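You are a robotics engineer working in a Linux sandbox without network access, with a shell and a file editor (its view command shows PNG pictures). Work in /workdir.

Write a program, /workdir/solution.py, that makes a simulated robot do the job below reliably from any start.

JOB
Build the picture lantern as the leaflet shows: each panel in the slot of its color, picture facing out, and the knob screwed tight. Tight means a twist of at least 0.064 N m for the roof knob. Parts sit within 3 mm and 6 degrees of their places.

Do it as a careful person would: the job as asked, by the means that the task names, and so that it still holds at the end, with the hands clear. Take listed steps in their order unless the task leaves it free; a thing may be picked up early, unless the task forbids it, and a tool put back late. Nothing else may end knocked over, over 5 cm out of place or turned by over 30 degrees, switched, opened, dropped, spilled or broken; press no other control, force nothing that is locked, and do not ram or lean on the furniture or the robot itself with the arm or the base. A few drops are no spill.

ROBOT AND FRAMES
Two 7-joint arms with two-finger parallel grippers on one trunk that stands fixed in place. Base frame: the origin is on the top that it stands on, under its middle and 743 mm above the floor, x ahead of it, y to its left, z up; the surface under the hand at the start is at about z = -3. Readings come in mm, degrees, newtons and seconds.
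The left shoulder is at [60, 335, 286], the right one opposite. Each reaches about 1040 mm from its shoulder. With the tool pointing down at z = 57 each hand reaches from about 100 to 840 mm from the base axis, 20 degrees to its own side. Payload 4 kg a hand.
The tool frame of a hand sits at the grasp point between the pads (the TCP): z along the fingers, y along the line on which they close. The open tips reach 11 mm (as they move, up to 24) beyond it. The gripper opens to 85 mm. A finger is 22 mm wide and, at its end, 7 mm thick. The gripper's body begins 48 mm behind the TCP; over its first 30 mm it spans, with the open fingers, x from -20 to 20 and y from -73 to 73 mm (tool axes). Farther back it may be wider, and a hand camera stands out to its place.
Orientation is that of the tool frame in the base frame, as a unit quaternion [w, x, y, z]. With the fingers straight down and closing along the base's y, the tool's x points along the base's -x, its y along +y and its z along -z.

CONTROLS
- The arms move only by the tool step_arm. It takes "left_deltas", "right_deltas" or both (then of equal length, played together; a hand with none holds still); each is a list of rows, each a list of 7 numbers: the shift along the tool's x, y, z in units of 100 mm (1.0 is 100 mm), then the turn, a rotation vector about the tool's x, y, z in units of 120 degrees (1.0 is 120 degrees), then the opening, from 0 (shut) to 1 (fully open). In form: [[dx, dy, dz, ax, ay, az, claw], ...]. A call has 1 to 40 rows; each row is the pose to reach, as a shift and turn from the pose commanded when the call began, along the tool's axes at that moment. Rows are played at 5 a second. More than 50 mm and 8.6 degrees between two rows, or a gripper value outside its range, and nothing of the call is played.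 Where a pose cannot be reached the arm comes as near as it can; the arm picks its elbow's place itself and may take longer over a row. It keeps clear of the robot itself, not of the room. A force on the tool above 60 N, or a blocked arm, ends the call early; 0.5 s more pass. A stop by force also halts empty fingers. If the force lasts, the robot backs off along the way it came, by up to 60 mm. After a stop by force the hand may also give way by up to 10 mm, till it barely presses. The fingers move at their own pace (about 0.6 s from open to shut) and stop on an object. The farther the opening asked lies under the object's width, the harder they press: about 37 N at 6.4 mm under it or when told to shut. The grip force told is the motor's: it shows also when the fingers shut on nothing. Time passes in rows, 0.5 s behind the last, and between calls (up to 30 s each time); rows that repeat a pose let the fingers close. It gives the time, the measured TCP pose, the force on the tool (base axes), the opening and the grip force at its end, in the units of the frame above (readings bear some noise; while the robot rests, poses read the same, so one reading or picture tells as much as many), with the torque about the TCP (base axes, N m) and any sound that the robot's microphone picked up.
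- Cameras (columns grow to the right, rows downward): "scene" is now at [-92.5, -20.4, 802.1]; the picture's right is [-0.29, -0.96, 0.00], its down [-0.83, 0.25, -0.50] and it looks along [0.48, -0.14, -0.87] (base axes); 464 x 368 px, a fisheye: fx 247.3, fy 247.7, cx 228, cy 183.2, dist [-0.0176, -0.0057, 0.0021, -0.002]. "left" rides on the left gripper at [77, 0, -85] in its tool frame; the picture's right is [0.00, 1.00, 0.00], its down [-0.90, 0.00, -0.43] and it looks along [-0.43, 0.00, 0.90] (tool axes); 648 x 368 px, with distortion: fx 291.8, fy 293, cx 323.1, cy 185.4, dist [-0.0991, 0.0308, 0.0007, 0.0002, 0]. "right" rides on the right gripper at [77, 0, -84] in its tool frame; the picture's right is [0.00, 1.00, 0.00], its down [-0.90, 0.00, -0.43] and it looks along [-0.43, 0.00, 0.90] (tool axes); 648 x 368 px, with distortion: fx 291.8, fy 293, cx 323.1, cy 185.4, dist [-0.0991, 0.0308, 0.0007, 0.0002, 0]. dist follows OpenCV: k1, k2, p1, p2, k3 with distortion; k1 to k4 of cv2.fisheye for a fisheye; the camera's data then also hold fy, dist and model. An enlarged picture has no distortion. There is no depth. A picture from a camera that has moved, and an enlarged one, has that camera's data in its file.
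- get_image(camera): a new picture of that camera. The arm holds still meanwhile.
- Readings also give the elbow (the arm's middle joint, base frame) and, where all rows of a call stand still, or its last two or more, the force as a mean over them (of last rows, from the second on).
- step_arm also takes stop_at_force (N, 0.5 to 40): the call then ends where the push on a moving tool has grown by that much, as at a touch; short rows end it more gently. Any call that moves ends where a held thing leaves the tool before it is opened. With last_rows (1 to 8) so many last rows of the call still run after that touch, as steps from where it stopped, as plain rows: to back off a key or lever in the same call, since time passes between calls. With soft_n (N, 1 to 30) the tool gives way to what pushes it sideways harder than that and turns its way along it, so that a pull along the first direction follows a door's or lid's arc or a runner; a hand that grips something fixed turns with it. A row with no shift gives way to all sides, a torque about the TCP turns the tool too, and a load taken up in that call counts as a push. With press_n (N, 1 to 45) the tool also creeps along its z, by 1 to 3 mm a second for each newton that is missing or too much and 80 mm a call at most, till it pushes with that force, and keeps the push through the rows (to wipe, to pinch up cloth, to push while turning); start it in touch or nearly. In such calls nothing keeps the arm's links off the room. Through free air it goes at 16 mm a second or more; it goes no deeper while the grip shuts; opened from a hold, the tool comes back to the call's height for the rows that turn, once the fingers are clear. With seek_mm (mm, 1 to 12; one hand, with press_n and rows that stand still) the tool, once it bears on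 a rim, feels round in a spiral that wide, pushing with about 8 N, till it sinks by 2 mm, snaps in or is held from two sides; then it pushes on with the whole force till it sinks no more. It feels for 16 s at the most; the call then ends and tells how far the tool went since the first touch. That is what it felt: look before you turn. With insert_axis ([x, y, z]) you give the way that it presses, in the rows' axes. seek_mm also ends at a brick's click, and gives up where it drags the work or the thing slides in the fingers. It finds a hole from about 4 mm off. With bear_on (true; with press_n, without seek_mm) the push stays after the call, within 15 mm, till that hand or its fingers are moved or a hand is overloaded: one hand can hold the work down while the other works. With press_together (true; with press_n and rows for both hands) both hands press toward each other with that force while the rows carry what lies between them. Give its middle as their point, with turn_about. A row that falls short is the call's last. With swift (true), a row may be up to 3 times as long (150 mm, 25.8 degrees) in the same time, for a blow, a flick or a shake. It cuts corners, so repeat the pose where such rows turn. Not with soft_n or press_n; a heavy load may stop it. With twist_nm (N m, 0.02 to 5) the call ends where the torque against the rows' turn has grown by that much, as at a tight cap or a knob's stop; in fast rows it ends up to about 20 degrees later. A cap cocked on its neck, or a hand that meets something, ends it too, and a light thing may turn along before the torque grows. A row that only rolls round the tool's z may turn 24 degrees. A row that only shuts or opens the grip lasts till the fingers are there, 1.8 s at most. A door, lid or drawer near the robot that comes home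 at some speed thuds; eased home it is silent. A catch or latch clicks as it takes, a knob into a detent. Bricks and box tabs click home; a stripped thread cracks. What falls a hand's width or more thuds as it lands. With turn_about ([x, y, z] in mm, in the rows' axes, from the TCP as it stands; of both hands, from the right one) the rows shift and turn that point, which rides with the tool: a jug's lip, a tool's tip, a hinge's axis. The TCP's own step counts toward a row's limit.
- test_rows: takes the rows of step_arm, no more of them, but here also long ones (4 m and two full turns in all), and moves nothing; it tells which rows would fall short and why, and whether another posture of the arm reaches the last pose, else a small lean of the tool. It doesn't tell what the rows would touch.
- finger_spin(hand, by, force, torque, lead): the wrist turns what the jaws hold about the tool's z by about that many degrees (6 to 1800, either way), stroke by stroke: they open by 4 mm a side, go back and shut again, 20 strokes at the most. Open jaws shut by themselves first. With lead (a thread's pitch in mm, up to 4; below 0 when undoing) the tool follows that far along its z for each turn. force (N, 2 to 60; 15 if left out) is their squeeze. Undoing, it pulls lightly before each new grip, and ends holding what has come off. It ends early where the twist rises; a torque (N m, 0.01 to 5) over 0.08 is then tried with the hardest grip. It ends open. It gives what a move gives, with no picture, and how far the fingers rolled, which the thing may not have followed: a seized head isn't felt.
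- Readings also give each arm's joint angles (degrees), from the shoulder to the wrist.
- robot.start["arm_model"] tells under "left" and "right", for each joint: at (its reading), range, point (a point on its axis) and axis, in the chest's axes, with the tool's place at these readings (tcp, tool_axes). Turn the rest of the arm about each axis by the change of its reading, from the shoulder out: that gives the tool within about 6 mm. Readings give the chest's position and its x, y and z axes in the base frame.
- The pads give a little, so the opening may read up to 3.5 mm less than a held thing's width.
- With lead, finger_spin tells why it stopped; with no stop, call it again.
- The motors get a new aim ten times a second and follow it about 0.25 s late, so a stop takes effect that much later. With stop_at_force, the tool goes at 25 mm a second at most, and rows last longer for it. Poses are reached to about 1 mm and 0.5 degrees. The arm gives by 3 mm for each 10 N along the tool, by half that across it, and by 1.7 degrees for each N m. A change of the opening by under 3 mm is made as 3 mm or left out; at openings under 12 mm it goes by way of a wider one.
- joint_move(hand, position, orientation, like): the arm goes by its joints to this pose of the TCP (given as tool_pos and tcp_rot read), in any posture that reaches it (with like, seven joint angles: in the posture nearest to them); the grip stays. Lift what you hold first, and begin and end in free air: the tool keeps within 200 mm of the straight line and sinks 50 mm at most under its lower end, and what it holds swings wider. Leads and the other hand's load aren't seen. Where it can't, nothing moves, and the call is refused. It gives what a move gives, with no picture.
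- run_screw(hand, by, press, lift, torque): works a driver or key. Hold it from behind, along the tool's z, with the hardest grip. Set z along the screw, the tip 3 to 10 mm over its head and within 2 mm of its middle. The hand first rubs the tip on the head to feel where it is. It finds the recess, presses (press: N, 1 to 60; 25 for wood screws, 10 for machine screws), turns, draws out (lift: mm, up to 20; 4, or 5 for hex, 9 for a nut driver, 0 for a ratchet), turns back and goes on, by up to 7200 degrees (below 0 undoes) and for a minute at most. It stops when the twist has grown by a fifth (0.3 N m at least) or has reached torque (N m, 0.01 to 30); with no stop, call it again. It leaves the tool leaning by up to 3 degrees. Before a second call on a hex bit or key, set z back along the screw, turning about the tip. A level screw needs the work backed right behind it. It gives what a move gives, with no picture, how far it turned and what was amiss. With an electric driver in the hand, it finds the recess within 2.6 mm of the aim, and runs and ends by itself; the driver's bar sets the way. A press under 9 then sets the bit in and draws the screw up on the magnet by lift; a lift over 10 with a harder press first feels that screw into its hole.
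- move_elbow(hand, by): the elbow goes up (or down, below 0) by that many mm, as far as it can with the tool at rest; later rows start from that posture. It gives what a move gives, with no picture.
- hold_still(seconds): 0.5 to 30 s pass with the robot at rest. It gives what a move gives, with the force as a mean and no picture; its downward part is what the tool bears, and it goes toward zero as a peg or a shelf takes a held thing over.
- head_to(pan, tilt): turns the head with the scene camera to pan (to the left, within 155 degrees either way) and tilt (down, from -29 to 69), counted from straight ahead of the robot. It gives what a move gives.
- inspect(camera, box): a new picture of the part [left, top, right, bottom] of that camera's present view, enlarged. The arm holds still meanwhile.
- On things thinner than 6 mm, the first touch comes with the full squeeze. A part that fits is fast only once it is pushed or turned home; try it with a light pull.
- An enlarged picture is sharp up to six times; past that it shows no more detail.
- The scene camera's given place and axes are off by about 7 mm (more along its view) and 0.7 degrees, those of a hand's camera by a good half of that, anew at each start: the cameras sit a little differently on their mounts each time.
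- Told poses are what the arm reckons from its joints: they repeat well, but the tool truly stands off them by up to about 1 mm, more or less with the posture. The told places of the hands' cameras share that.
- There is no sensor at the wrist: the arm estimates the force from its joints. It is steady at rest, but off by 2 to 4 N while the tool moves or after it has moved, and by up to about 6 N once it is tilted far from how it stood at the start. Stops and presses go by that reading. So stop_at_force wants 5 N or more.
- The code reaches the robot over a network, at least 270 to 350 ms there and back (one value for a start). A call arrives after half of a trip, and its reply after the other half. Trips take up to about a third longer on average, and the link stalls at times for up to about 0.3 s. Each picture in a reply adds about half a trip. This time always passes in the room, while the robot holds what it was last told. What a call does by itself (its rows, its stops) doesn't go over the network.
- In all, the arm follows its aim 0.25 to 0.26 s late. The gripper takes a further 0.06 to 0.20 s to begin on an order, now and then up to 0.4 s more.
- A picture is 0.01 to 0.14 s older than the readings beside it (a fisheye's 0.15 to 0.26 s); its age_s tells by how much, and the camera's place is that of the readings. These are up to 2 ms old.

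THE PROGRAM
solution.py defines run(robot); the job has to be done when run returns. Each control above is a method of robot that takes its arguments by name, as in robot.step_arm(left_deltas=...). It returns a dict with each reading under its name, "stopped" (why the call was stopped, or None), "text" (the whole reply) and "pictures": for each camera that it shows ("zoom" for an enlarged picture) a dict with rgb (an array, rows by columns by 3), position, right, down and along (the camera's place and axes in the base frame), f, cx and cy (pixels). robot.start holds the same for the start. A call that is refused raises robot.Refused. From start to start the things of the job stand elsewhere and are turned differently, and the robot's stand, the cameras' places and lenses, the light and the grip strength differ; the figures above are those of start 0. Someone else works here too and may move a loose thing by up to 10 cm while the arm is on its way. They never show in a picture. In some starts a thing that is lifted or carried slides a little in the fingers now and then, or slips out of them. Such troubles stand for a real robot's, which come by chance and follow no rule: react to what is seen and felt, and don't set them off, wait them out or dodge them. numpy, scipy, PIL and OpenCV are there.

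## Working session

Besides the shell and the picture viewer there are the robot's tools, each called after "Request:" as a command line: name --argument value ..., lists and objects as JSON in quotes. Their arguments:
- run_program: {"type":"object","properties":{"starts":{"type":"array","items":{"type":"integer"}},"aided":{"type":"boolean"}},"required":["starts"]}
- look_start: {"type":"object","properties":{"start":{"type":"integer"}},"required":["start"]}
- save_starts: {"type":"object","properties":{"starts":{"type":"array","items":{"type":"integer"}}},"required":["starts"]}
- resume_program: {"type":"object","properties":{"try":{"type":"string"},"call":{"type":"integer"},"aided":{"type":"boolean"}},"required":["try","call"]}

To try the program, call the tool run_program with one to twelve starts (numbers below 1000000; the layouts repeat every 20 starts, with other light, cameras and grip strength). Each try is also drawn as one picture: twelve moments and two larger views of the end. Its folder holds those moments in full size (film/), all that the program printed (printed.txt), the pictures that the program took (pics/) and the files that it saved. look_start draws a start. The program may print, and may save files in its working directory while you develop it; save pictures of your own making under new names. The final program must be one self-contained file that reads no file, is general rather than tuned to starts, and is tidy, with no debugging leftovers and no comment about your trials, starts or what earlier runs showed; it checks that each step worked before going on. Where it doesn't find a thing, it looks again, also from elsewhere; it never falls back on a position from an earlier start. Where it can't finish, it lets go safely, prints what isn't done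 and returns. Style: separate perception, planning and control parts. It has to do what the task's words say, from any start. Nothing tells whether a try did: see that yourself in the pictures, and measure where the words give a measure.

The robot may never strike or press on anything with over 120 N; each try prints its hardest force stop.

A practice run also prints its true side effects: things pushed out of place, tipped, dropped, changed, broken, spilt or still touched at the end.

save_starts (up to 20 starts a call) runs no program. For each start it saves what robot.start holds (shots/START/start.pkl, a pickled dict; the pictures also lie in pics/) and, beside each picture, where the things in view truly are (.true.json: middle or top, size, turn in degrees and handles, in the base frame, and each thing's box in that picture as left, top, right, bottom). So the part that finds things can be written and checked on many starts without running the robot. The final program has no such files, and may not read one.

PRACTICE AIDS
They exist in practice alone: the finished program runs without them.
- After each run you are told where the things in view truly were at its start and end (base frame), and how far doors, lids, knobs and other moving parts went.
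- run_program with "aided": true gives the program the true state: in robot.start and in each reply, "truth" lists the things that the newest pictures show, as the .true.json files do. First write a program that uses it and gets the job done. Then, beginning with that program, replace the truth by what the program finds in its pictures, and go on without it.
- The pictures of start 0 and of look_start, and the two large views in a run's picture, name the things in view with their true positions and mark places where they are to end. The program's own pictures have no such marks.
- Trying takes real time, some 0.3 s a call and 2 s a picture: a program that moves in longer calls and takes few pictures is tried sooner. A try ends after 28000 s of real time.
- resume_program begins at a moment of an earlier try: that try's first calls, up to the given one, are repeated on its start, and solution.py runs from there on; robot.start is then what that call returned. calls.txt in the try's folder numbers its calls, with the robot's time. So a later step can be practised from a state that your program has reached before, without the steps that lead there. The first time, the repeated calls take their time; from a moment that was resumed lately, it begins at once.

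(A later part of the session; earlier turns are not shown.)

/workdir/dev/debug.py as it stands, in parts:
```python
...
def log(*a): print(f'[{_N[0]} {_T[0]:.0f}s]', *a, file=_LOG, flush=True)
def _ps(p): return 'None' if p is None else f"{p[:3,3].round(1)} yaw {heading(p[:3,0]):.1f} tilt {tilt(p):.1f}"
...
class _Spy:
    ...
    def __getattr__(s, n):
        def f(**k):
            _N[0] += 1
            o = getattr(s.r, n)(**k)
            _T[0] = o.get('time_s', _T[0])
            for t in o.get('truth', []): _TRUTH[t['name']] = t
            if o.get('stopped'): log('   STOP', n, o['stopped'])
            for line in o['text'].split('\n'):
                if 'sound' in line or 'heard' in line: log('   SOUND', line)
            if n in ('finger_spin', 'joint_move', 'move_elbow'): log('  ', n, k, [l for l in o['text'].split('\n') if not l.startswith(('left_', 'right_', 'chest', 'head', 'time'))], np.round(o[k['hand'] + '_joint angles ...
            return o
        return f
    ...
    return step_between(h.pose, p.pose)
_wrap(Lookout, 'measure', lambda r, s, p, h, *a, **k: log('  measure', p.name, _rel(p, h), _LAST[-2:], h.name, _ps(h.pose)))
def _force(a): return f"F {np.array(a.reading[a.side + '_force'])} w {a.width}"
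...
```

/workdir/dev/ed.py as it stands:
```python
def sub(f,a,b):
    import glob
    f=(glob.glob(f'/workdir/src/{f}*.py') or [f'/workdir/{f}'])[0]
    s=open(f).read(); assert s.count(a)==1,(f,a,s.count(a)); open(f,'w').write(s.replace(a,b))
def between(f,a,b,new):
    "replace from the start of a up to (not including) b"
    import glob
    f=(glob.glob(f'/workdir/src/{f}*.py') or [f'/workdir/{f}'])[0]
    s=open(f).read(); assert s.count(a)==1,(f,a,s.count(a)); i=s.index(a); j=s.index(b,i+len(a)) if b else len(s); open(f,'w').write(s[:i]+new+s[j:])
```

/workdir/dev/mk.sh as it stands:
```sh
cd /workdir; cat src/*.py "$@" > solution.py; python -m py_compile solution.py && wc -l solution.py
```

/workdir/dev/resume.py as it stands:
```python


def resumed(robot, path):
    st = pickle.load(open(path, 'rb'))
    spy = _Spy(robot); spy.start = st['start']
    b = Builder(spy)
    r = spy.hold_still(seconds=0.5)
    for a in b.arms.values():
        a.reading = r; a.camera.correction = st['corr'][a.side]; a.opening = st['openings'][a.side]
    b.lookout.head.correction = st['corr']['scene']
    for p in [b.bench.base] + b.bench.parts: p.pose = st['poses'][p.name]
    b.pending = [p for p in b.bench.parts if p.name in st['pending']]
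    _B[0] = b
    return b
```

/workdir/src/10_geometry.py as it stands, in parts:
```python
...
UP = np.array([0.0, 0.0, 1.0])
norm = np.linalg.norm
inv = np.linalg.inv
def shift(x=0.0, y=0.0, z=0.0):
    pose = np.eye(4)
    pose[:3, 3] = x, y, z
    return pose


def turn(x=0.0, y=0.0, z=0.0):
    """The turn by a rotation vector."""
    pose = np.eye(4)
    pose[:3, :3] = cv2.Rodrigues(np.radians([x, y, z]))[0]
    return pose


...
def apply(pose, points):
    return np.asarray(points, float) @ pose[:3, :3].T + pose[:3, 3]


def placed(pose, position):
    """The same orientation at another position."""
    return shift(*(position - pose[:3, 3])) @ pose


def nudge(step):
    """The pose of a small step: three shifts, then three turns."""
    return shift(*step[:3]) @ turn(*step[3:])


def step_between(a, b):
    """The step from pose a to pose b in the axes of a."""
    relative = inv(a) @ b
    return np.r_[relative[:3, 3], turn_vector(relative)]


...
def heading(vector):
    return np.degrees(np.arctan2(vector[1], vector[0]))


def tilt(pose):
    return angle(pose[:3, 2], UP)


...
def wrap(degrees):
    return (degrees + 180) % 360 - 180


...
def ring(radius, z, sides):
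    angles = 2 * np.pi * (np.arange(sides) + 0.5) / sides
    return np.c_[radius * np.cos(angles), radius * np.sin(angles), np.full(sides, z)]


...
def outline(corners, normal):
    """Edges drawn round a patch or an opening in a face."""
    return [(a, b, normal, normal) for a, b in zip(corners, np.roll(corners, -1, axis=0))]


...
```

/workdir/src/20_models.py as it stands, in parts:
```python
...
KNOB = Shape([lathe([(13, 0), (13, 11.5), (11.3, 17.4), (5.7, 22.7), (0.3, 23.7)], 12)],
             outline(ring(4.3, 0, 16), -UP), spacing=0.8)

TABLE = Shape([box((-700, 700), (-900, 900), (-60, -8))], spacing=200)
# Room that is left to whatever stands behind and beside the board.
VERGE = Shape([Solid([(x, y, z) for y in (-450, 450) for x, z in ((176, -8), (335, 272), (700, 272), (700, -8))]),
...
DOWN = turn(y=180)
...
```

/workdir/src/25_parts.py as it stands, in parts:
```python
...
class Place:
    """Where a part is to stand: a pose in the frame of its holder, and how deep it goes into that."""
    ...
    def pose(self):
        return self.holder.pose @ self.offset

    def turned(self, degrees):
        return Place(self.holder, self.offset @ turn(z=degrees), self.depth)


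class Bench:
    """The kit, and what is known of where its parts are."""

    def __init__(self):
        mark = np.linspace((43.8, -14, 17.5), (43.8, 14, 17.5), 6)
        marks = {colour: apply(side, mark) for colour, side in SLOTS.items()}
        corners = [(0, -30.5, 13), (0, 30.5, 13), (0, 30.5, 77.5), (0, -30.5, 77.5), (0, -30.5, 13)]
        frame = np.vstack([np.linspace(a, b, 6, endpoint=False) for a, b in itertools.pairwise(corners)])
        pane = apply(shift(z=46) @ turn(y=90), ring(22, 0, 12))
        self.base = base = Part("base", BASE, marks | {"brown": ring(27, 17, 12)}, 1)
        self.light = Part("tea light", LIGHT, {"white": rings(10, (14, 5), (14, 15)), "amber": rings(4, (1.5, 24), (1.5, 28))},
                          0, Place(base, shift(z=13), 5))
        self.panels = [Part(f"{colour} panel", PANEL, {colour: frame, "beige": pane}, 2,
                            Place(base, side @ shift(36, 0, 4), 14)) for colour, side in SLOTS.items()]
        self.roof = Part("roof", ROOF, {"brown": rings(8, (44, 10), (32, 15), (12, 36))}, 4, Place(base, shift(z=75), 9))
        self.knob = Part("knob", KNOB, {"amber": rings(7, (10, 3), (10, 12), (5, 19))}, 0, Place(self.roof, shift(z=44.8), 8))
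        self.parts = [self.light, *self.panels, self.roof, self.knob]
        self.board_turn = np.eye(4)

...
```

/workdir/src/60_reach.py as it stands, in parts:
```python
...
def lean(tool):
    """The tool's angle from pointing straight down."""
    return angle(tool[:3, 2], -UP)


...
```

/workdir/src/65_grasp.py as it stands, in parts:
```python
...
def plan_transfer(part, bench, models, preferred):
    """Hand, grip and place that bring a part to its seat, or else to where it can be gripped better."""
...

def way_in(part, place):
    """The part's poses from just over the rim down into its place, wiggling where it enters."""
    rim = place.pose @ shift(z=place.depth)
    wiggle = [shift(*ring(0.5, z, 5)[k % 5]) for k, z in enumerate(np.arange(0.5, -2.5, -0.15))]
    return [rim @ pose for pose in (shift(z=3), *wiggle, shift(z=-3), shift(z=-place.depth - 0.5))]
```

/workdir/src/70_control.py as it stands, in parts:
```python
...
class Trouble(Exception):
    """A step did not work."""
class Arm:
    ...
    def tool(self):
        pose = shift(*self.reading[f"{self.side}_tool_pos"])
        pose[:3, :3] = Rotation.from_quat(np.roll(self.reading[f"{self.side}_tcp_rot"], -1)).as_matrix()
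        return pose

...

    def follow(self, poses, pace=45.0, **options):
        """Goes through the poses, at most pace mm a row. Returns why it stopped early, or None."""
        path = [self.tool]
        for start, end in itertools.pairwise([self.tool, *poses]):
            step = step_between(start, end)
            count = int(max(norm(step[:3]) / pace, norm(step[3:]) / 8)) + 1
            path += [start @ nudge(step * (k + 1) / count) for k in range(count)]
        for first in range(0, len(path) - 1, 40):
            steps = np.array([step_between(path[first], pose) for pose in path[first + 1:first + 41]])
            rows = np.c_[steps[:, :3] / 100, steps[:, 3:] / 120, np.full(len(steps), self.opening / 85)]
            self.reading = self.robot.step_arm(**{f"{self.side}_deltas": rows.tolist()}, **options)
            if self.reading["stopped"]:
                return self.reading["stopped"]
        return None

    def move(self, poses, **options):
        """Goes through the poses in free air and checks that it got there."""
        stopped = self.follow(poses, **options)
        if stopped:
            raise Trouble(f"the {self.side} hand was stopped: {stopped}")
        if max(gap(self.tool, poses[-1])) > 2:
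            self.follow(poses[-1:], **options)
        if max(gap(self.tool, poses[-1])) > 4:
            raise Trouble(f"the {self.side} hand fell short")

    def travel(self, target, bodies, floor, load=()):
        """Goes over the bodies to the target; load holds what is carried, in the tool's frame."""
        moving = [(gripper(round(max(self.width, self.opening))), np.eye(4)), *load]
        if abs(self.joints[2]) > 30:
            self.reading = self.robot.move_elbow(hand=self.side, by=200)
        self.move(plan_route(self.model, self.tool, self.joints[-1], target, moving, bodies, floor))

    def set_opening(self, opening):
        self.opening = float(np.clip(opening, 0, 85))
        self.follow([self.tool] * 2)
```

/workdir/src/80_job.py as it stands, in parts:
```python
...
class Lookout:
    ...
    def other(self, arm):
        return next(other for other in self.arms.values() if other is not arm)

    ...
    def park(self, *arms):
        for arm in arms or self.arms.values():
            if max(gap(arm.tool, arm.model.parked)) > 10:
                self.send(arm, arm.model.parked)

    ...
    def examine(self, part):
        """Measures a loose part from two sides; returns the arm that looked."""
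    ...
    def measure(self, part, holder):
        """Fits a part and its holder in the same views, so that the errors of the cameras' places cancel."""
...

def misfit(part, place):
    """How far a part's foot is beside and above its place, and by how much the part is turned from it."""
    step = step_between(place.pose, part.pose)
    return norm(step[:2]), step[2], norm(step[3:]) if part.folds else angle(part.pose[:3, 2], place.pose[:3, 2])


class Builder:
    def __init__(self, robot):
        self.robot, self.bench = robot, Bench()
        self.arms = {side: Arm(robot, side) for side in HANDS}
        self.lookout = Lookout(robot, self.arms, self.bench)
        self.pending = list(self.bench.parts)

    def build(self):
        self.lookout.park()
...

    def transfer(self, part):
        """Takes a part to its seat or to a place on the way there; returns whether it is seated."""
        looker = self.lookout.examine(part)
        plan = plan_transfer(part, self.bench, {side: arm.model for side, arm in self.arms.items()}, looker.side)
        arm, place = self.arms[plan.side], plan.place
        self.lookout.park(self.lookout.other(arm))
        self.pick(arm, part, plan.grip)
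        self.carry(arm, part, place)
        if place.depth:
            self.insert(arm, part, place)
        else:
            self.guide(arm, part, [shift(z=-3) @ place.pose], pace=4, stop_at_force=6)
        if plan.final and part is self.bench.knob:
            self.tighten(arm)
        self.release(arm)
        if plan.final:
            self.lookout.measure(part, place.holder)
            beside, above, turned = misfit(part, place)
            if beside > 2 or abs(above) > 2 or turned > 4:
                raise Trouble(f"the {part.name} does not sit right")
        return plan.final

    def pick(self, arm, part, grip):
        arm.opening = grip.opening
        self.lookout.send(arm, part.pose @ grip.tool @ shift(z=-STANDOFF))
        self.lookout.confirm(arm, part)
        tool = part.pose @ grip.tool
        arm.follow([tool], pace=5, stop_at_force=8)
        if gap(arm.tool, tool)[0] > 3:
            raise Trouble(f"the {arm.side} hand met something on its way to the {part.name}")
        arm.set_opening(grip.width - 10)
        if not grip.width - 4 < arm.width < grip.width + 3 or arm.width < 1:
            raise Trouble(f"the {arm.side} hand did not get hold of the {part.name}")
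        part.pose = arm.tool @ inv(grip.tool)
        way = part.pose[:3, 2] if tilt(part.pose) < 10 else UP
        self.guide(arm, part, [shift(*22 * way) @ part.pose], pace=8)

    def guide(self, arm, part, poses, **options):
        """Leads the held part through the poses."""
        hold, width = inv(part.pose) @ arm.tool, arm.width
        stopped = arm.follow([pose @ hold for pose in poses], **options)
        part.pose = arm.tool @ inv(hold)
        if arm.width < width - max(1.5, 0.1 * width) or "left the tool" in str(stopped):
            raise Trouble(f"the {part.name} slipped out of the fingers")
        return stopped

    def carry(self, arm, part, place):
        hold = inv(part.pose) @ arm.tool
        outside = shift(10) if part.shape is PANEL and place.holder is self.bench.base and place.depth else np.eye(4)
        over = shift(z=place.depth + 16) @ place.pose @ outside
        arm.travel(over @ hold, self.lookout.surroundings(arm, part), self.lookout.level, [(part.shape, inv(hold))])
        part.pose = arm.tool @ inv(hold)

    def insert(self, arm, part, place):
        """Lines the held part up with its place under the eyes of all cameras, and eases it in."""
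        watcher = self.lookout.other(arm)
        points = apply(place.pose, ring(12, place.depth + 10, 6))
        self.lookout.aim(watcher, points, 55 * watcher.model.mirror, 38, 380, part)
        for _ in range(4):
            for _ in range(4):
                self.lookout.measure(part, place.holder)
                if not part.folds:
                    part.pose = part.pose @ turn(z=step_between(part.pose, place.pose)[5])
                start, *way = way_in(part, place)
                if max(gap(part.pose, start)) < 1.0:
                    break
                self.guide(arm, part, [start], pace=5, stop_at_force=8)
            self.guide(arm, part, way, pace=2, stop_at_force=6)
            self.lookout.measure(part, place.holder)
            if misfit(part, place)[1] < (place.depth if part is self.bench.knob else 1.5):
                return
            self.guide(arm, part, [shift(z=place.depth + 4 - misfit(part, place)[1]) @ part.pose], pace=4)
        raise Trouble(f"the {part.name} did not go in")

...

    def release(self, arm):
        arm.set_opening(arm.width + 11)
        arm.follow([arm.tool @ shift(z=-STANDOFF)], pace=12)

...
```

```bash
cd /workdir; cut -c1-330 runs/013_start13/log.txt
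```

```text
[6 595s]   measure knob [-0.04  0.01  8.23 -1.84  0.24  0.  ] ['0.75/0.97', '0.88/0.63'] roof [275.4 -40.2  80.9] yaw 176.5 tilt 0.0
[6 595s] {'name': 'roof knob', 'centre': [276.0, -41.0, 146.0], 'size': [26.0, 26.0, 24.0], 'yaw': 160.0, 'tilt': 0, 'foot_top_z': [134.0, 158.0]}
[6 595s] start [275.6 -40.7 162.2] [ 61  25   3 104  -2  50  42] M [0.08, 0.18, -0.03] F [1.9, 0.3, 0.7] 25.6
[7 601s] first [275.6 -40.4 162.1] [ 44  26 -21 104  11  50 119] M [0.05, -0.04, 0.12] F [-0.5, 0.9, 2.4] 25.6
[8 603s] open [275.3 -40.8 162. ] [ 44  26 -21 104  11  50 119] M [-0.21, 0.06, -0.18] F [0.6, 1.6, 0.0] 36.4
[9 604s] free back [275.1 -40.8 161.3] [ 49  26 -14 104   7  50  93] M [-0.12, -0.06, 0.01] F [0.5, 0.5, -0.3] 36.4
[10 606s] free back [275.7 -40.4 162.3] [ 56  25  -5 104   2  50  68] M [-0.14, 0.1, -0.11] F [1.2, 0.5, -0.4] 36.4
[11 608s] free back [275.5 -40.7 161.9] [ 60  25   2 104  -2  50  42] M [-0.12, 0.03, -0.11] F [0.8, 1.7, -0.1] 36.4
[12 614s] free back [275.6 -40.9 162.2] [ 87  28  40 105 -23  54 -88] M [0.03, -0.06, 0.05] F [-0.5, 0.2, 0.4] 36.4
[13 615s]    STOP step_arm stopped in row 5 (left hand): the torque grew by the amount asked; the commanded pose is now the measured one
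[13 615s] free fwd 0.02 [275.6 -40.3 161.1] [ 85  27  36 105 -21  52 -72] M [-0.02, 0.17, -0.11] F [1.4, 0.1, -1.0] 36.4
[14 616s]    STOP step_arm stopped in row 2 (left hand): the torque grew by the amount asked; the commanded pose is now the measured one
[14 616s] free fwd 0.02 [275.5 -40.2 160.8] [ 85  27  36 105 -20  52 -72] M [-0.16, 0.06, 0.05] F [0.1, 1.9, -0.8] 36.4
[15 620s] free fwd 0.03 [275.8 -41.1 162.4] [ 66  25   9 104  -6  50  15] M [-0.25, 0.05, -0.11] F [1.1, 1.9, 1.0] 36.4
[16 621s]    STOP step_arm stopped in row 2 (left hand): the torque grew by the amount asked; the commanded pose is now the measured one
[16 621s] free fwd 0.04 [275.6 -41.1 161.9] [ 65  25   9 104  -6  50  17] M [0.16, -0.17, 0.09] F [-0.5, -0.1, 0.8] 36.4
[17 624s] free fwd 0.05 [275.7 -40.6 161.6] [ 51  25 -11 104   5  50  85] M [0.2, 0.25, 0.0] F [2.1, -0.4, 0.3] 36.4
[18 631s] free back [275.2 -40.8 162.3] [ 87  28  40 105 -23  54 -88] M [-0.02, 0.15, -0.05] F [0.0, 0.6, 0.8] 36.4
[19 633s] shut [275.3 -40.6 162.4] [ 87  28  40 105 -23  54 -88] M [-0.02, 0.14, -0.05] F [-0.2, 0.5, 1.0] 25.6
[20 634s]    STOP step_arm stopped in row 3 (left hand): the torque grew by the amount asked; the commanded pose is now the measured one
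[20 634s] fwd [275.4 -40.3 162.4] [ 86  28  38 105 -22  53 -82] M [0.08, 0.24, -0.03] F [0.7, 0.0, -0.6] 25.6
[23 634s]   measure knob [-0.    0.16  7.72  0.45 -0.5   0.  ] ['0.75/0.98', '0.85/0.76'] roof [276.  -39.6  81. ] yaw 174.7 tilt 0.0
[24 639s] still [275.2 -40.5 162.4] [ 86  28  38 105 -22  53 -82] M [0.06, 0.23, -0.04] F [0.5, 0.0, -0.6] 25.6
[25 640s] open [275.2 -40.5 162.3] [ 86  28  38 105 -22  53 -82] M [0.08, 0.22, -0.03] F [0.3, -0.1, -0.7] 36.0
[28 640s]   measure knob [-0.18  0.14  7.85 -0.06  0.54  0.  ] ['0.74/0.97', '0.91/0.86'] roof [275.9 -39.7  81.1] yaw 174.7 tilt 0.0
[28 640s] {'name': 'roof knob', 'centre': [276.0, -40.0, 146.0], 'size': [26.0, 26.0, 24.0], 'yaw': 63.0, 'tilt': 0, 'foot_top_z': [134.0, 158.0]}
```

```bash
cd /workdir; cat > dev/x.py <<'E'
def run(robot):
    b = resumed(robot, '/workdir/runs/011_start13/state_295_knob.pkl')
    a = b.arms['left']; a.opening = 15.5; k = b.bench.knob; r = b.robot
    k.pose = shift(z=8) @ k.seat.pose
    b.lookout.measure(k, b.bench.roof)
    def st(t): log(t, a.tool[:3, 3], round(lean(a.tool), 1), np.round(a.joints).astype(int), 'M', a.reading['left_moment'], 'F', a.reading['left_force'], a.width)
    T = a.tool; h0 = misfit(k, k.seat)[1]
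    a.set_opening(36)
    for i in range(26):
        a.move([T @ shift(z=h0 - misfit(k, k.seat)[1]) @ turn(z=-100)])
        a.reading = o = r.finger_spin(hand='left', by=120, force=15, lead=1.25, torque=0.1)
        st('spun')
        b.lookout.measure(k, b.bench.roof)
        log(_TRUTH['roof knob']['yaw'], _TRUTH['lantern roof']['yaw'], _TRUTH['lantern roof']['tilt'])
        if o['stopped']: break
E
sh dev/mk.sh dev/debug.py dev/resume.py dev/x.py
```

```text
1422 solution.py
```

Request:
resume_program --try "011_start13" --call 317 --aided true

```text
start 13: the program ran to its end; ended at 882 s after 102 calls; force stops 0; side effects: none; picture: runs/014_start13/film.png
truly, at the start (base frame, mm): tulip panel middle [387.0, -153.0, 47.0], turned -94.0 degrees; sun panel middle [407.0, 161.0, 47.0], turned -94.0 degrees; leaf panel middle [400.0, 57.0, 47.0], turned -94.0 degrees; snowflake panel middle [380.0, -258.0, 47.0], turned -94.0 degrees; battery tea light middle [286.0, 209.0, 25.0], turned -119.0 degrees; lantern roof middle [289.0, -166.0, 33.0], turned 43.0 degrees; roof knob middle [230.0, -297.0, 19.0], turned -171.0 degrees; folded yellow t-shirt middle [442.0, -494.0, 38.0], turned -93.0 degrees; folded yellow t-shirt middle [453.0, -502.0, 17.0], turned -95.0 degrees; lantern leaflet middle [579.0, -87.0, 131.0], turned -89.0 degrees; shirts board middle [441.0, -497.0, 3.0], turned -94.0 degrees; lantern board middle [326.0, -44.0, 9.0], turned -94.0 degrees; lantern base middle [276.0, -40.0, 16.0], turned -94.0 degrees; yellow t-shirt middle [483.0, 384.0, 32.0], its own corners (two of the hem, then the upper outer ends) [[485.0, 318.0, 0.0], [484.0, 367.0, 0.0], [585.0, 411.0, 0.0], [407.0, 335.0, 0.0]], the middle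 of its top edge [501.0, 461.0, 0.0], 19% lying open
truly, at the end (base frame, mm): tulip panel middle [239.0, -39.0, 51.0], turned -94.0 degrees; sun panel middle [273.0, -78.0, 51.0], turned -4.0 degrees; leaf panel middle [314.0, -43.0, 51.0], turned 86.0 degrees; battery tea light middle [276.0, -41.0, 38.0], turned -153.0 degrees; lantern roof middle [276.0, -41.0, 108.0], turned 78.0 degrees; roof knob middle [276.0, -41.0, 139.0], turned 156.0 degrees; lantern base middle [276.0, -41.0, 16.0], turned -94.0 degrees; lantern board middle [326.0, -44.0, 9.0], turned -94.0 degrees; lantern leaflet middle [579.0, -87.0, 131.0], turned -89.0 degrees; folded yellow t-shirt middle [442.0, -494.0, 38.0], turned -93.0 degrees; folded yellow t-shirt middle [453.0, -502.0, 17.0], turned -95.0 degrees
```

```bash
cd /workdir; sed "s/{'hand[^}]*}//" runs/014_start13/log.txt | cut -c1-230 | (head -14; echo ...; tail -22)
```

```text
[6 595s]   measure knob [-0.04  0.01  8.23 -1.82  0.23  0.  ] ['0.75/0.97', '0.88/0.63'] roof [275.4 -40.2  80.9] yaw 176.5 tilt 0.0
[9 611s]    finger_spin  ['fingers rolled: 120.0', 'strokes: 2'] [ 46  26 -17 104   9  50  52] [274.7, -39.8, 162.7]
[9 611s] spun [274.7 -39.8 162.7] 1.8 [ 46  26 -17 104   9  50  52] M [0.16, 0.22, 0.05] F [0.9, -0.6, 0.1] 37.7
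[12 611s]   measure knob [ 0.02  0.11  7.96 -0.48 -0.93  0.  ] ['0.73/0.94', '0.91/0.79'] roof [274.5 -39.6  81. ] yaw 171.3 tilt 0.0
[12 611s] 41.0 81.0 0
[14 626s]    finger_spin  ['fingers rolled: 120.0', 'strokes: 2'] [ 40  27 -27 103  15  52  45] [275.0, -40.4, 163.8]
[14 626s] spun [275.  -40.4 163.8] 1.6 [ 40  27 -27 103  15  52  45] M [-0.05, -0.08, 0.07] F [-0.2, 0.6, -0.8] 38.8
[17 626s]   measure knob [ 0.12  0.11  7.51 -0.15 -1.3   0.  ] ['0.73/0.94', '0.95/0.75'] roof [276.  -39.2  81. ] yaw 171.8 tilt 0.0
[17 626s] -77.0 82.0 0
[19 640s]    finger_spin  ['fingers rolled: 120.0', 'strokes: 2'] [ 37  29 -32 103  18  52  43] [276.2, -40.7, 160.7]
[19 640s] spun [276.2 -40.7 160.7] 1.5 [ 37  29 -32 103  18  52  43] M [-0.09, -0.09, 0.08] F [-0.7, 1.2, -0.1] 38.4
[22 640s]   measure knob [ 0.05  0.07  7.18 -1.05 -0.76  0.  ] ['0.71/0.93', '0.93/0.79'] roof [275.  -40.4  80.9] yaw 171.0 tilt 0.0
[22 640s] 164.0 81.0 0
[24 655s]    finger_spin  ['fingers rolled: 120.0', 'strokes: 2'] [ 36  29 -33 103  19  52  42] [275.4, -39.8, 162.5]
...
```

```bash
cd /workdir; sed "s/{'hand[^}]*}//" runs/014_start13/log.txt | cut -c1-260 | tail -18
```

```text
[82 815s] 175.0 81.0 0
[84 830s]    finger_spin  ['fingers rolled: 120.0', 'strokes: 2'] [ 35  30 -35 104  20  51  40] [274.9, -40.1, 158.0]
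[84 830s] spun [274.9 -40.1 158. ] 1.9 [ 35  30 -35 104  20  51  40] M [-0.17, 0.21, -0.16] F [1.6, 0.6, 0.2] 38.8
[87 830s]   measure knob [ 0.08  0.23  1.85  0.23 -1.11  0.  ] ['0.71/0.94', '0.92/0.82'] roof [275.4 -39.8  80.8] yaw 169.6 tilt 0.0
[87 830s] 55.0 79.0 0
[89 845s]    finger_spin  ['fingers rolled: 120.0', 'strokes: 2'] [ 36  30 -35 104  21  52  39] [275.0, -40.2, 156.0]
[89 845s] spun [275.  -40.2 156. ] 1.4 [ 36  30 -35 104  21  52  39] M [-0.12, 0.08, -0.02] F [0.7, 0.7, 0.5] 38.4
[92 845s]   measure knob [ 0.08  0.24  1.4   0.44 -1.33  0.  ] ['0.72/0.93', '0.92/0.81'] roof [275.3 -39.8  80.9] yaw 169.7 tilt 0.0
[92 845s] -63.0 80.0 0
[94 861s]    finger_spin  ['fingers rolled: 120.0', 'strokes: 2'] [ 34  30 -35 104  20  51  41] [275.4, -39.7, 156.3]
[94 861s] spun [275.4 -39.7 156.3] 1.9 [ 34  30 -35 104  20  51  41] M [-0.09, -0.14, -0.02] F [-0.5, 1.4, 0.3] 37.9
[97 861s]   measure knob [ 0.1   0.28  1.03  0.48 -1.64  0.  ] ['0.71/0.93', '0.90/0.81'] roof [275.2 -39.8  80.9] yaw 169.8 tilt 0.0
[97 861s] 178.0 80.0 0
[99 880s]    STOP finger_spin the twist at the wrist rose to the torque asked for
[99 880s]    finger_spin  ['fingers rolled: 11.0', 'strokes: 2', 'stopped: the twist at the wrist rose to the torque asked for'] [ 52  26 -10 104   5  49 -39] [276.1, -41.0, 155.0]
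[99 880s] spun [276.1 -41.  155. ] 1.5 [ 52  26 -10 104   5  49 -39] M [-0.09, 0.08, -0.25] F [-0.2, 0.8, 0.6] 38.8
[102 880s]   measure knob [ 0.16 -0.09  0.56 -0.68 -0.54  0.  ] ['0.73/0.91', '0.87/0.75'] roof [275.9 -40.4  81.1] yaw 168.6 tilt 0.0
[102 880s] 156.0 78.0 0
```

```bash
cd /workdir; tail -8 runs/014_start13/calls.txt; cat > dev/x.py <<'E'
def run(robot):
    b = resumed(robot, '/workdir/runs/011_start13/state_295_knob.pkl')
    a = b.arms['left']; a.opening = 36; k = b.bench.knob; r = b.robot
    k.pose = shift(z=1) @ k.seat.pose
    T = a.tool
    def tr():
        r.get_image(camera='right')
        K, R = _TRUTH['roof knob'], _TRUTH['lantern roof']
        return f"rel {wrap(K['yaw'] - R['yaw'])} roof {R['yaw']} {R['tilt']} {R['centre']} base {_TRUTH['lantern base']['yaw']}"
    for tq in (0.03, 0.05, 0.07, 0.08, 0.08, 0.1, 0.1, 0.13, 0.16, 0.2, 0.25, 0.3, 0.4):
        a.opening = 36; a.move([T])
        a.reading = o = r.finger_spin(hand='left', by=60, force=15, lead=1.25, torque=tq)
        log('RES', tq, o['fingers rolled'], o['strokes'], o['stopped'], tr(), o['left_moment'])
E
sh dev/mk.sh dev/debug.py dev/resume.py dev/x.py
```

```text
412 861.0 s inspect
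413 861.7 s inspect
414 862.2 s inspect
415 867.7 s step_arm
416 880.4 s finger_spin
417 880.7 s inspect
418 881.2 s inspect
419 881.7 s inspect
1420 solution.py
```

Request:
resume_program --try "014_start13" --call 415 --aided true

```text
start 13: the program ran to its end; ended at 1056 s after 42 calls; force stops 0; side effects: none; picture: runs/015_start13/film.png
truly, at the start (base frame, mm): tulip panel middle [387.0, -153.0, 47.0], turned -94.0 degrees; sun panel middle [407.0, 161.0, 47.0], turned -94.0 degrees; leaf panel middle [400.0, 57.0, 47.0], turned -94.0 degrees; snowflake panel middle [380.0, -258.0, 47.0], turned -94.0 degrees; battery tea light middle [286.0, 209.0, 25.0], turned -119.0 degrees; lantern roof middle [289.0, -166.0, 33.0], turned 43.0 degrees; roof knob middle [230.0, -297.0, 19.0], turned -171.0 degrees; folded yellow t-shirt middle [442.0, -494.0, 38.0], turned -93.0 degrees; folded yellow t-shirt middle [453.0, -502.0, 17.0], turned -95.0 degrees; lantern leaflet middle [579.0, -87.0, 131.0], turned -89.0 degrees; shirts board middle [441.0, -497.0, 3.0], turned -94.0 degrees; lantern board middle [326.0, -44.0, 9.0], turned -94.0 degrees; lantern base middle [276.0, -40.0, 16.0], turned -94.0 degrees; yellow t-shirt middle [483.0, 384.0, 32.0], its own corners (two of the hem, then the upper outer ends) [[485.0, 318.0, 0.0], [484.0, 367.0, 0.0], [585.0, 411.0, 0.0], [407.0, 335.0, 0.0]], the middle of its top edge [501.0, 461.0, 0.0], 19% lying open
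truly, at the end (base frame, mm): tulip panel middle [240.0, -38.0, 51.0], turned -95.0 degrees; sun panel middle [273.0, -77.0, 51.0], turned -5.0 degrees; leaf panel middle [311.0, -43.0, 51.0], turned 85.0 degrees; lantern roof middle [276.0, -41.0, 108.0], turned 86.0 degrees; roof knob middle [276.0, -41.0, 139.0], turned 160.0 degrees; lantern base middle [276.0, -41.0, 16.0], turned -95.0 degrees; lantern board middle [326.0, -44.0, 9.0], turned -94.0 degrees; lantern leaflet middle [579.0, -87.0, 131.0], turned -89.0 degrees; folded yellow t-shirt middle [442.0, -494.0, 38.0], turned -93.0 degrees; folded yellow t-shirt middle [453.0, -502.0, 17.0], turned -95.0 degrees
```

```bash
cd /workdir; grep -E "RES|SOUND" runs/015_start13/log.txt | cut -c1-260
```

```text
[6 884s] RES 0.03 2.0 2 the twist at the wrist rose to the torque asked for rel 89.0 roof 80.0 0 [276.0, -41.0, 108.0] base -94.0 [-0.18, 0.12, 0.12]
[9 898s] RES 0.05 2.0 2 the twist at the wrist rose to the torque asked for rel 82.0 roof 78.0 0 [276.0, -41.0, 108.0] base -94.0 [-0.15, 0.16, -0.08]
[12 912s] RES 0.07 2.0 2 the twist at the wrist rose to the torque asked for rel 75.0 roof 78.0 0 [276.0, -41.0, 108.0] base -94.0 [-0.17, 0.07, -0.26]
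[15 925s] RES 0.08 2.0 2 the twist at the wrist rose to the torque asked for rel 74.0 roof 79.0 0 [276.0, -41.0, 108.0] base -95.0 [-0.13, -0.03, 0.0]
[18 938s] RES 0.08 2.0 2 the twist at the wrist rose to the torque asked for rel 74.0 roof 79.0 0 [276.0, -41.0, 108.0] base -95.0 [0.02, 0.07, -0.12]
[21 952s] RES 0.1 2.0 2 the twist at the wrist rose to the torque asked for rel 74.0 roof 80.0 0 [276.0, -41.0, 108.0] base -95.0 [-0.13, 0.14, 0.05]
[24 966s] RES 0.1 2.0 2 the twist at the wrist rose to the torque asked for rel 74.0 roof 80.0 0 [276.0, -41.0, 108.0] base -95.0 [-0.26, 0.08, -0.13]
[27 980s] RES 0.13 9.0 2 the twist at the wrist rose to the torque asked for rel 74.0 roof 81.0 0 [276.0, -41.0, 108.0] base -95.0 [-0.12, 0.12, 0.02]
[30 994s] RES 0.16 9.0 2 the twist at the wrist rose to the torque asked for rel 74.0 roof 81.0 0 [276.0, -40.0, 108.0] base -95.0 [-0.38, -0.03, 0.04]
[33 1008s] RES 0.2 17.0 2 the twist at the wrist rose to the torque asked for rel 74.0 roof 82.0 0 [276.0, -40.0, 108.0] base -95.0 [-0.16, 0.16, -0.22]
[36 1023s] RES 0.25 23.0 2 the twist at the wrist rose to the torque asked for rel 74.0 roof 86.0 0 [276.0, -40.0, 108.0] base -95.0 [-0.1, 0.3, 0.05]
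[39 1038s] RES 0.3 40.0 2 the twist at the wrist rose to the torque asked for rel 74.0 roof 86.0 0 [276.0, -41.0, 108.0] base -95.0 [-0.26, 0.06, 0.02]
[42 1055s] RES 0.4 60.0 2 None rel 74.0 roof 86.0 0 [276.0, -41.0, 108.0] base -95.0 [-0.07, 0.07, -0.02]
```

```bash
cd /workdir; python - <<'E'
import sys; sys.path.insert(0,'dev')
from ed import *
sub('20','''             outline(ring(4.3, 0, 16), -UP), spacing=0.8)
''','''             outline(ring(4.3, 0, 16), -UP), spacing=0.8)
THREAD_LENGTH, THREAD_PITCH = 7.6, 1.25
KNOB_TORQUE = 0.13  # N m; about twice what the job asks for
''')
sub('25','Place(self.roof, shift(z=44.8), 8))','Place(self.roof, shift(z=45.4), THREAD_LENGTH))')
sub('25','''    def turned(self, degrees):
        return Place(self.holder, self.offset @ turn(z=degrees), self.depth)
''','''    def turned(self, degrees):
        return Place(self.holder, self.offset @ turn(z=degrees), self.depth)

    def facing(self, part):
        """This place in the one of its right turns that is nearest to the part's."""
        degrees = heading((inv(self.pose) @ part.pose)[:3, 0])
        step = {0: 0.01, 4: 90}.get(part.folds, 360)
        return self.turned(step * round(degrees / step))

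    def misfit(self, part):
        """How far the part's foot is beside and above this place, and by how much the part is turned from it."""
        step = step_between(self.facing(part).pose, part.pose)
        return norm(step[:2]), step[2], norm(step[3:])

    def holds(self, part):
        beside, above, turned = self.misfit(part)
        return beside < 2.4 and abs(above) < 1.5 and turned < 5
''')
between('70','''    def follow(self, poses''','''    def move(self''','''    def call(self, control, **arguments):
        """Runs one of the robot's controls. Returns why it stopped early, or None."""
        try:
            self.reading = control(**arguments)
        except self.robot.Refused as refusal:
            raise Trouble(f"the {self.side} arm refused a move: {refusal}") from refusal
        return self.reading["stopped"]

    def follow(self, poses, pace=45.0, **options):
        """Goes through the poses, at most pace mm a row. Returns why it stopped early, or None."""
        path = [self.tool]
        for start, end in itertools.pairwise([self.tool, *poses]):
            step = step_between(start, end)
            count = int(max(norm(step[:3]) / pace, norm(step[3:]) / 8)) + 1
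            path += [start @ nudge(step * (k + 1) / count) for k in range(count)]
        for first in range(0, len(path) - 1, 40):
            steps = np.array([step_between(path[first], pose) for pose in path[first + 1:first + 41]])
            rows = np.c_[steps[:, :3] / 100, steps[:, 3:] / 120, np.full(len(steps), self.opening / 85)]
            if stopped := self.call(self.robot.step_arm, **{f"{self.side}_deltas": rows.tolist()}, **options):
                return stopped
        return None

''')
sub('70','self.reading = self.robot.move_elbow(hand=self.side, by=200)','self.call(self.robot.move_elbow, hand=self.side, by=200)')
open('src/70_control.py','a').write('''
    def screw(self):
        """Turns the knob on by one stroke and lets go of it. Returns whether the full twist was reached."""
        stopped = self.call(self.robot.finger_spin, hand=self.side, by=120, lead=THREAD_PITCH, torque=KNOB_TORQUE)
        self.opening = 38.0
        return "torque asked" in str(stopped)
''')
between('80','def misfit(part, place):','class Builder','')
between('80','    def transfer(self, part):','    def pick(self','''    def transfer(self, part):
        """Takes a part to its seat or to a place on the way there; returns whether it is seated."""
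        bench, lookout = self.bench, self.lookout
        looker = lookout.examine(part)
        if part.seat.holds(part) and part is not bench.knob:
            return True
        plan = plan_transfer(part, bench, {side: arm.model for side, arm in self.arms.items()}, looker.side)
        arm, place = self.arms[plan.side], plan.place
        lookout.park(lookout.other(arm))
        self.pick(arm, part, plan.grip)
        if place.misfit(part)[0] > 3 or place.misfit(part)[2] > 10:
            self.carry(arm, part, place)
        if plan.final and part is bench.knob:
            self.insert(arm, part, Place(place.holder, place.offset @ shift(z=THREAD_LENGTH), 1))
            self.tighten(arm)
        elif place.depth:
            self.insert(arm, part, place)
        else:
            self.guide(arm, part, [shift(z=-3) @ place.pose], pace=4, stop_at_force=6)
        self.release(arm)
        if plan.final:
            lookout.measure(part, place.holder)
            if not place.holds(part):
                raise Trouble(f"the {part.name} does not sit right")
        return plan.final

''')
between('80','''        arm.set_opening(grip.width - 10)
''','    def guide(self','''        arm.set_opening(grip.width - 10)
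        if not grip.width - 4 < arm.width < grip.width + 3 or arm.width < 1:
            raise Trouble(f"the {arm.side} hand did not get hold of the {part.name}")
        part.pose = arm.tool @ inv(grip.tool)

''')
sub('80','''    def carry(self, arm, part, place):
''','''    def carry(self, arm, part, place):
        way_out = part.pose[:3, 2] if tilt(part.pose) < 10 else UP
        self.guide(arm, part, [shift(*22 * way_out) @ part.pose], pace=8)
''')
between('80','''        for _ in range(4):
            for _ in range(4):''','    def release(self','''        for _ in range(16):
            self.lookout.measure(part, place.holder)
            if place.holds(part):
                return
            beside, above, turned = place.misfit(part)
            start, *way = way_in(place.facing(part))
            if above < place.depth + 1.5:
                self.guide(arm, part, [shift(z=place.depth + 3 - above) @ part.pose], pace=4)
            elif beside > 0.8 or turned > 1 + 25 / part.shape.radius or above > place.depth + 6:
                self.guide(arm, part, [start], pace=5, stop_at_force=8)
            else:
                self.guide(arm, part, way, pace=2, stop_at_force=6)
        raise Trouble(f"the {part.name} did not go in")

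    def tighten(self, arm):
        """Screws the knob down until it has taken the full twist twice, and then turns the roof square again."""
        knob, roof = self.bench.knob, self.bench.roof
        height = arm.tool[2, 3] - knob.pose[2, 3]
        wound_back = turn(z=heading(-arm.tool[:3, 0]) + 60) @ DOWN
        twists = 0
        for stroke in range(30):
            twists = twists + 1 if arm.screw() else 0
            self.lookout.measure(knob, roof)
            arm.move([placed(wound_back, apply(knob.pose, height * UP))])
            if twists == 2 or knob.seat.misfit(knob)[1] > max(THREAD_LENGTH + 1 - stroke * THREAD_PITCH / 4, 2):
                break
        if twists < 2 or not knob.seat.holds(knob):
            raise Trouble("the knob does not run down its thread")
        arm.set_opening(15)
        for _ in range(3):
            self.lookout.measure(roof, self.bench.base)
            if max(roof.seat.misfit(roof)) < 1.5:
                break
            self.guide(arm, roof, [roof.seat.facing(roof).pose] * 2, stop_at_force=8)

''')
sub('65','def way_in(part, place):\n    """The part\'s poses','def way_in(place):\n    """A part\'s poses')
sub('dev/debug.py',"""            if n in ('finger_spin', 'joint_move', 'move_elbow'): log('  ', n, k, [l for l in o['text'].split('\\n') if not l.startswith(('left_', 'right_', 'chest', 'head', 'time'))], np.round(o[k['hand'] + '_joint angles']).astype(int), o[k['hand'] + '_tool_pos'])""",
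"""            if n in ('finger_spin', 'joint_move'): log('  ', n, o.get('fingers rolled'), np.round(o[k['hand'] + '_joint angles']).astype(int))""")
sub('dev/debug.py',"log('   STOP', n, o['stopped'])","log('   STOP', n, o['stopped'].split(';')[0].replace('the force on the tool changed by as much as was asked', 'touch'))")
sub('dev/debug.py',"h.name, _ps(h.pose)))","h.name, _ps(h.pose), (wrap(_TRUTH['roof knob']['yaw'] - _TRUTH['lantern roof']['yaw']) if 'roof knob' in _TRUTH and 'lantern roof' in _TRUTH and p.name in ('knob', 'roof') else '')))")
E
sh dev/mk.sh dev/debug.py
```

```text
1437 solution.py
```

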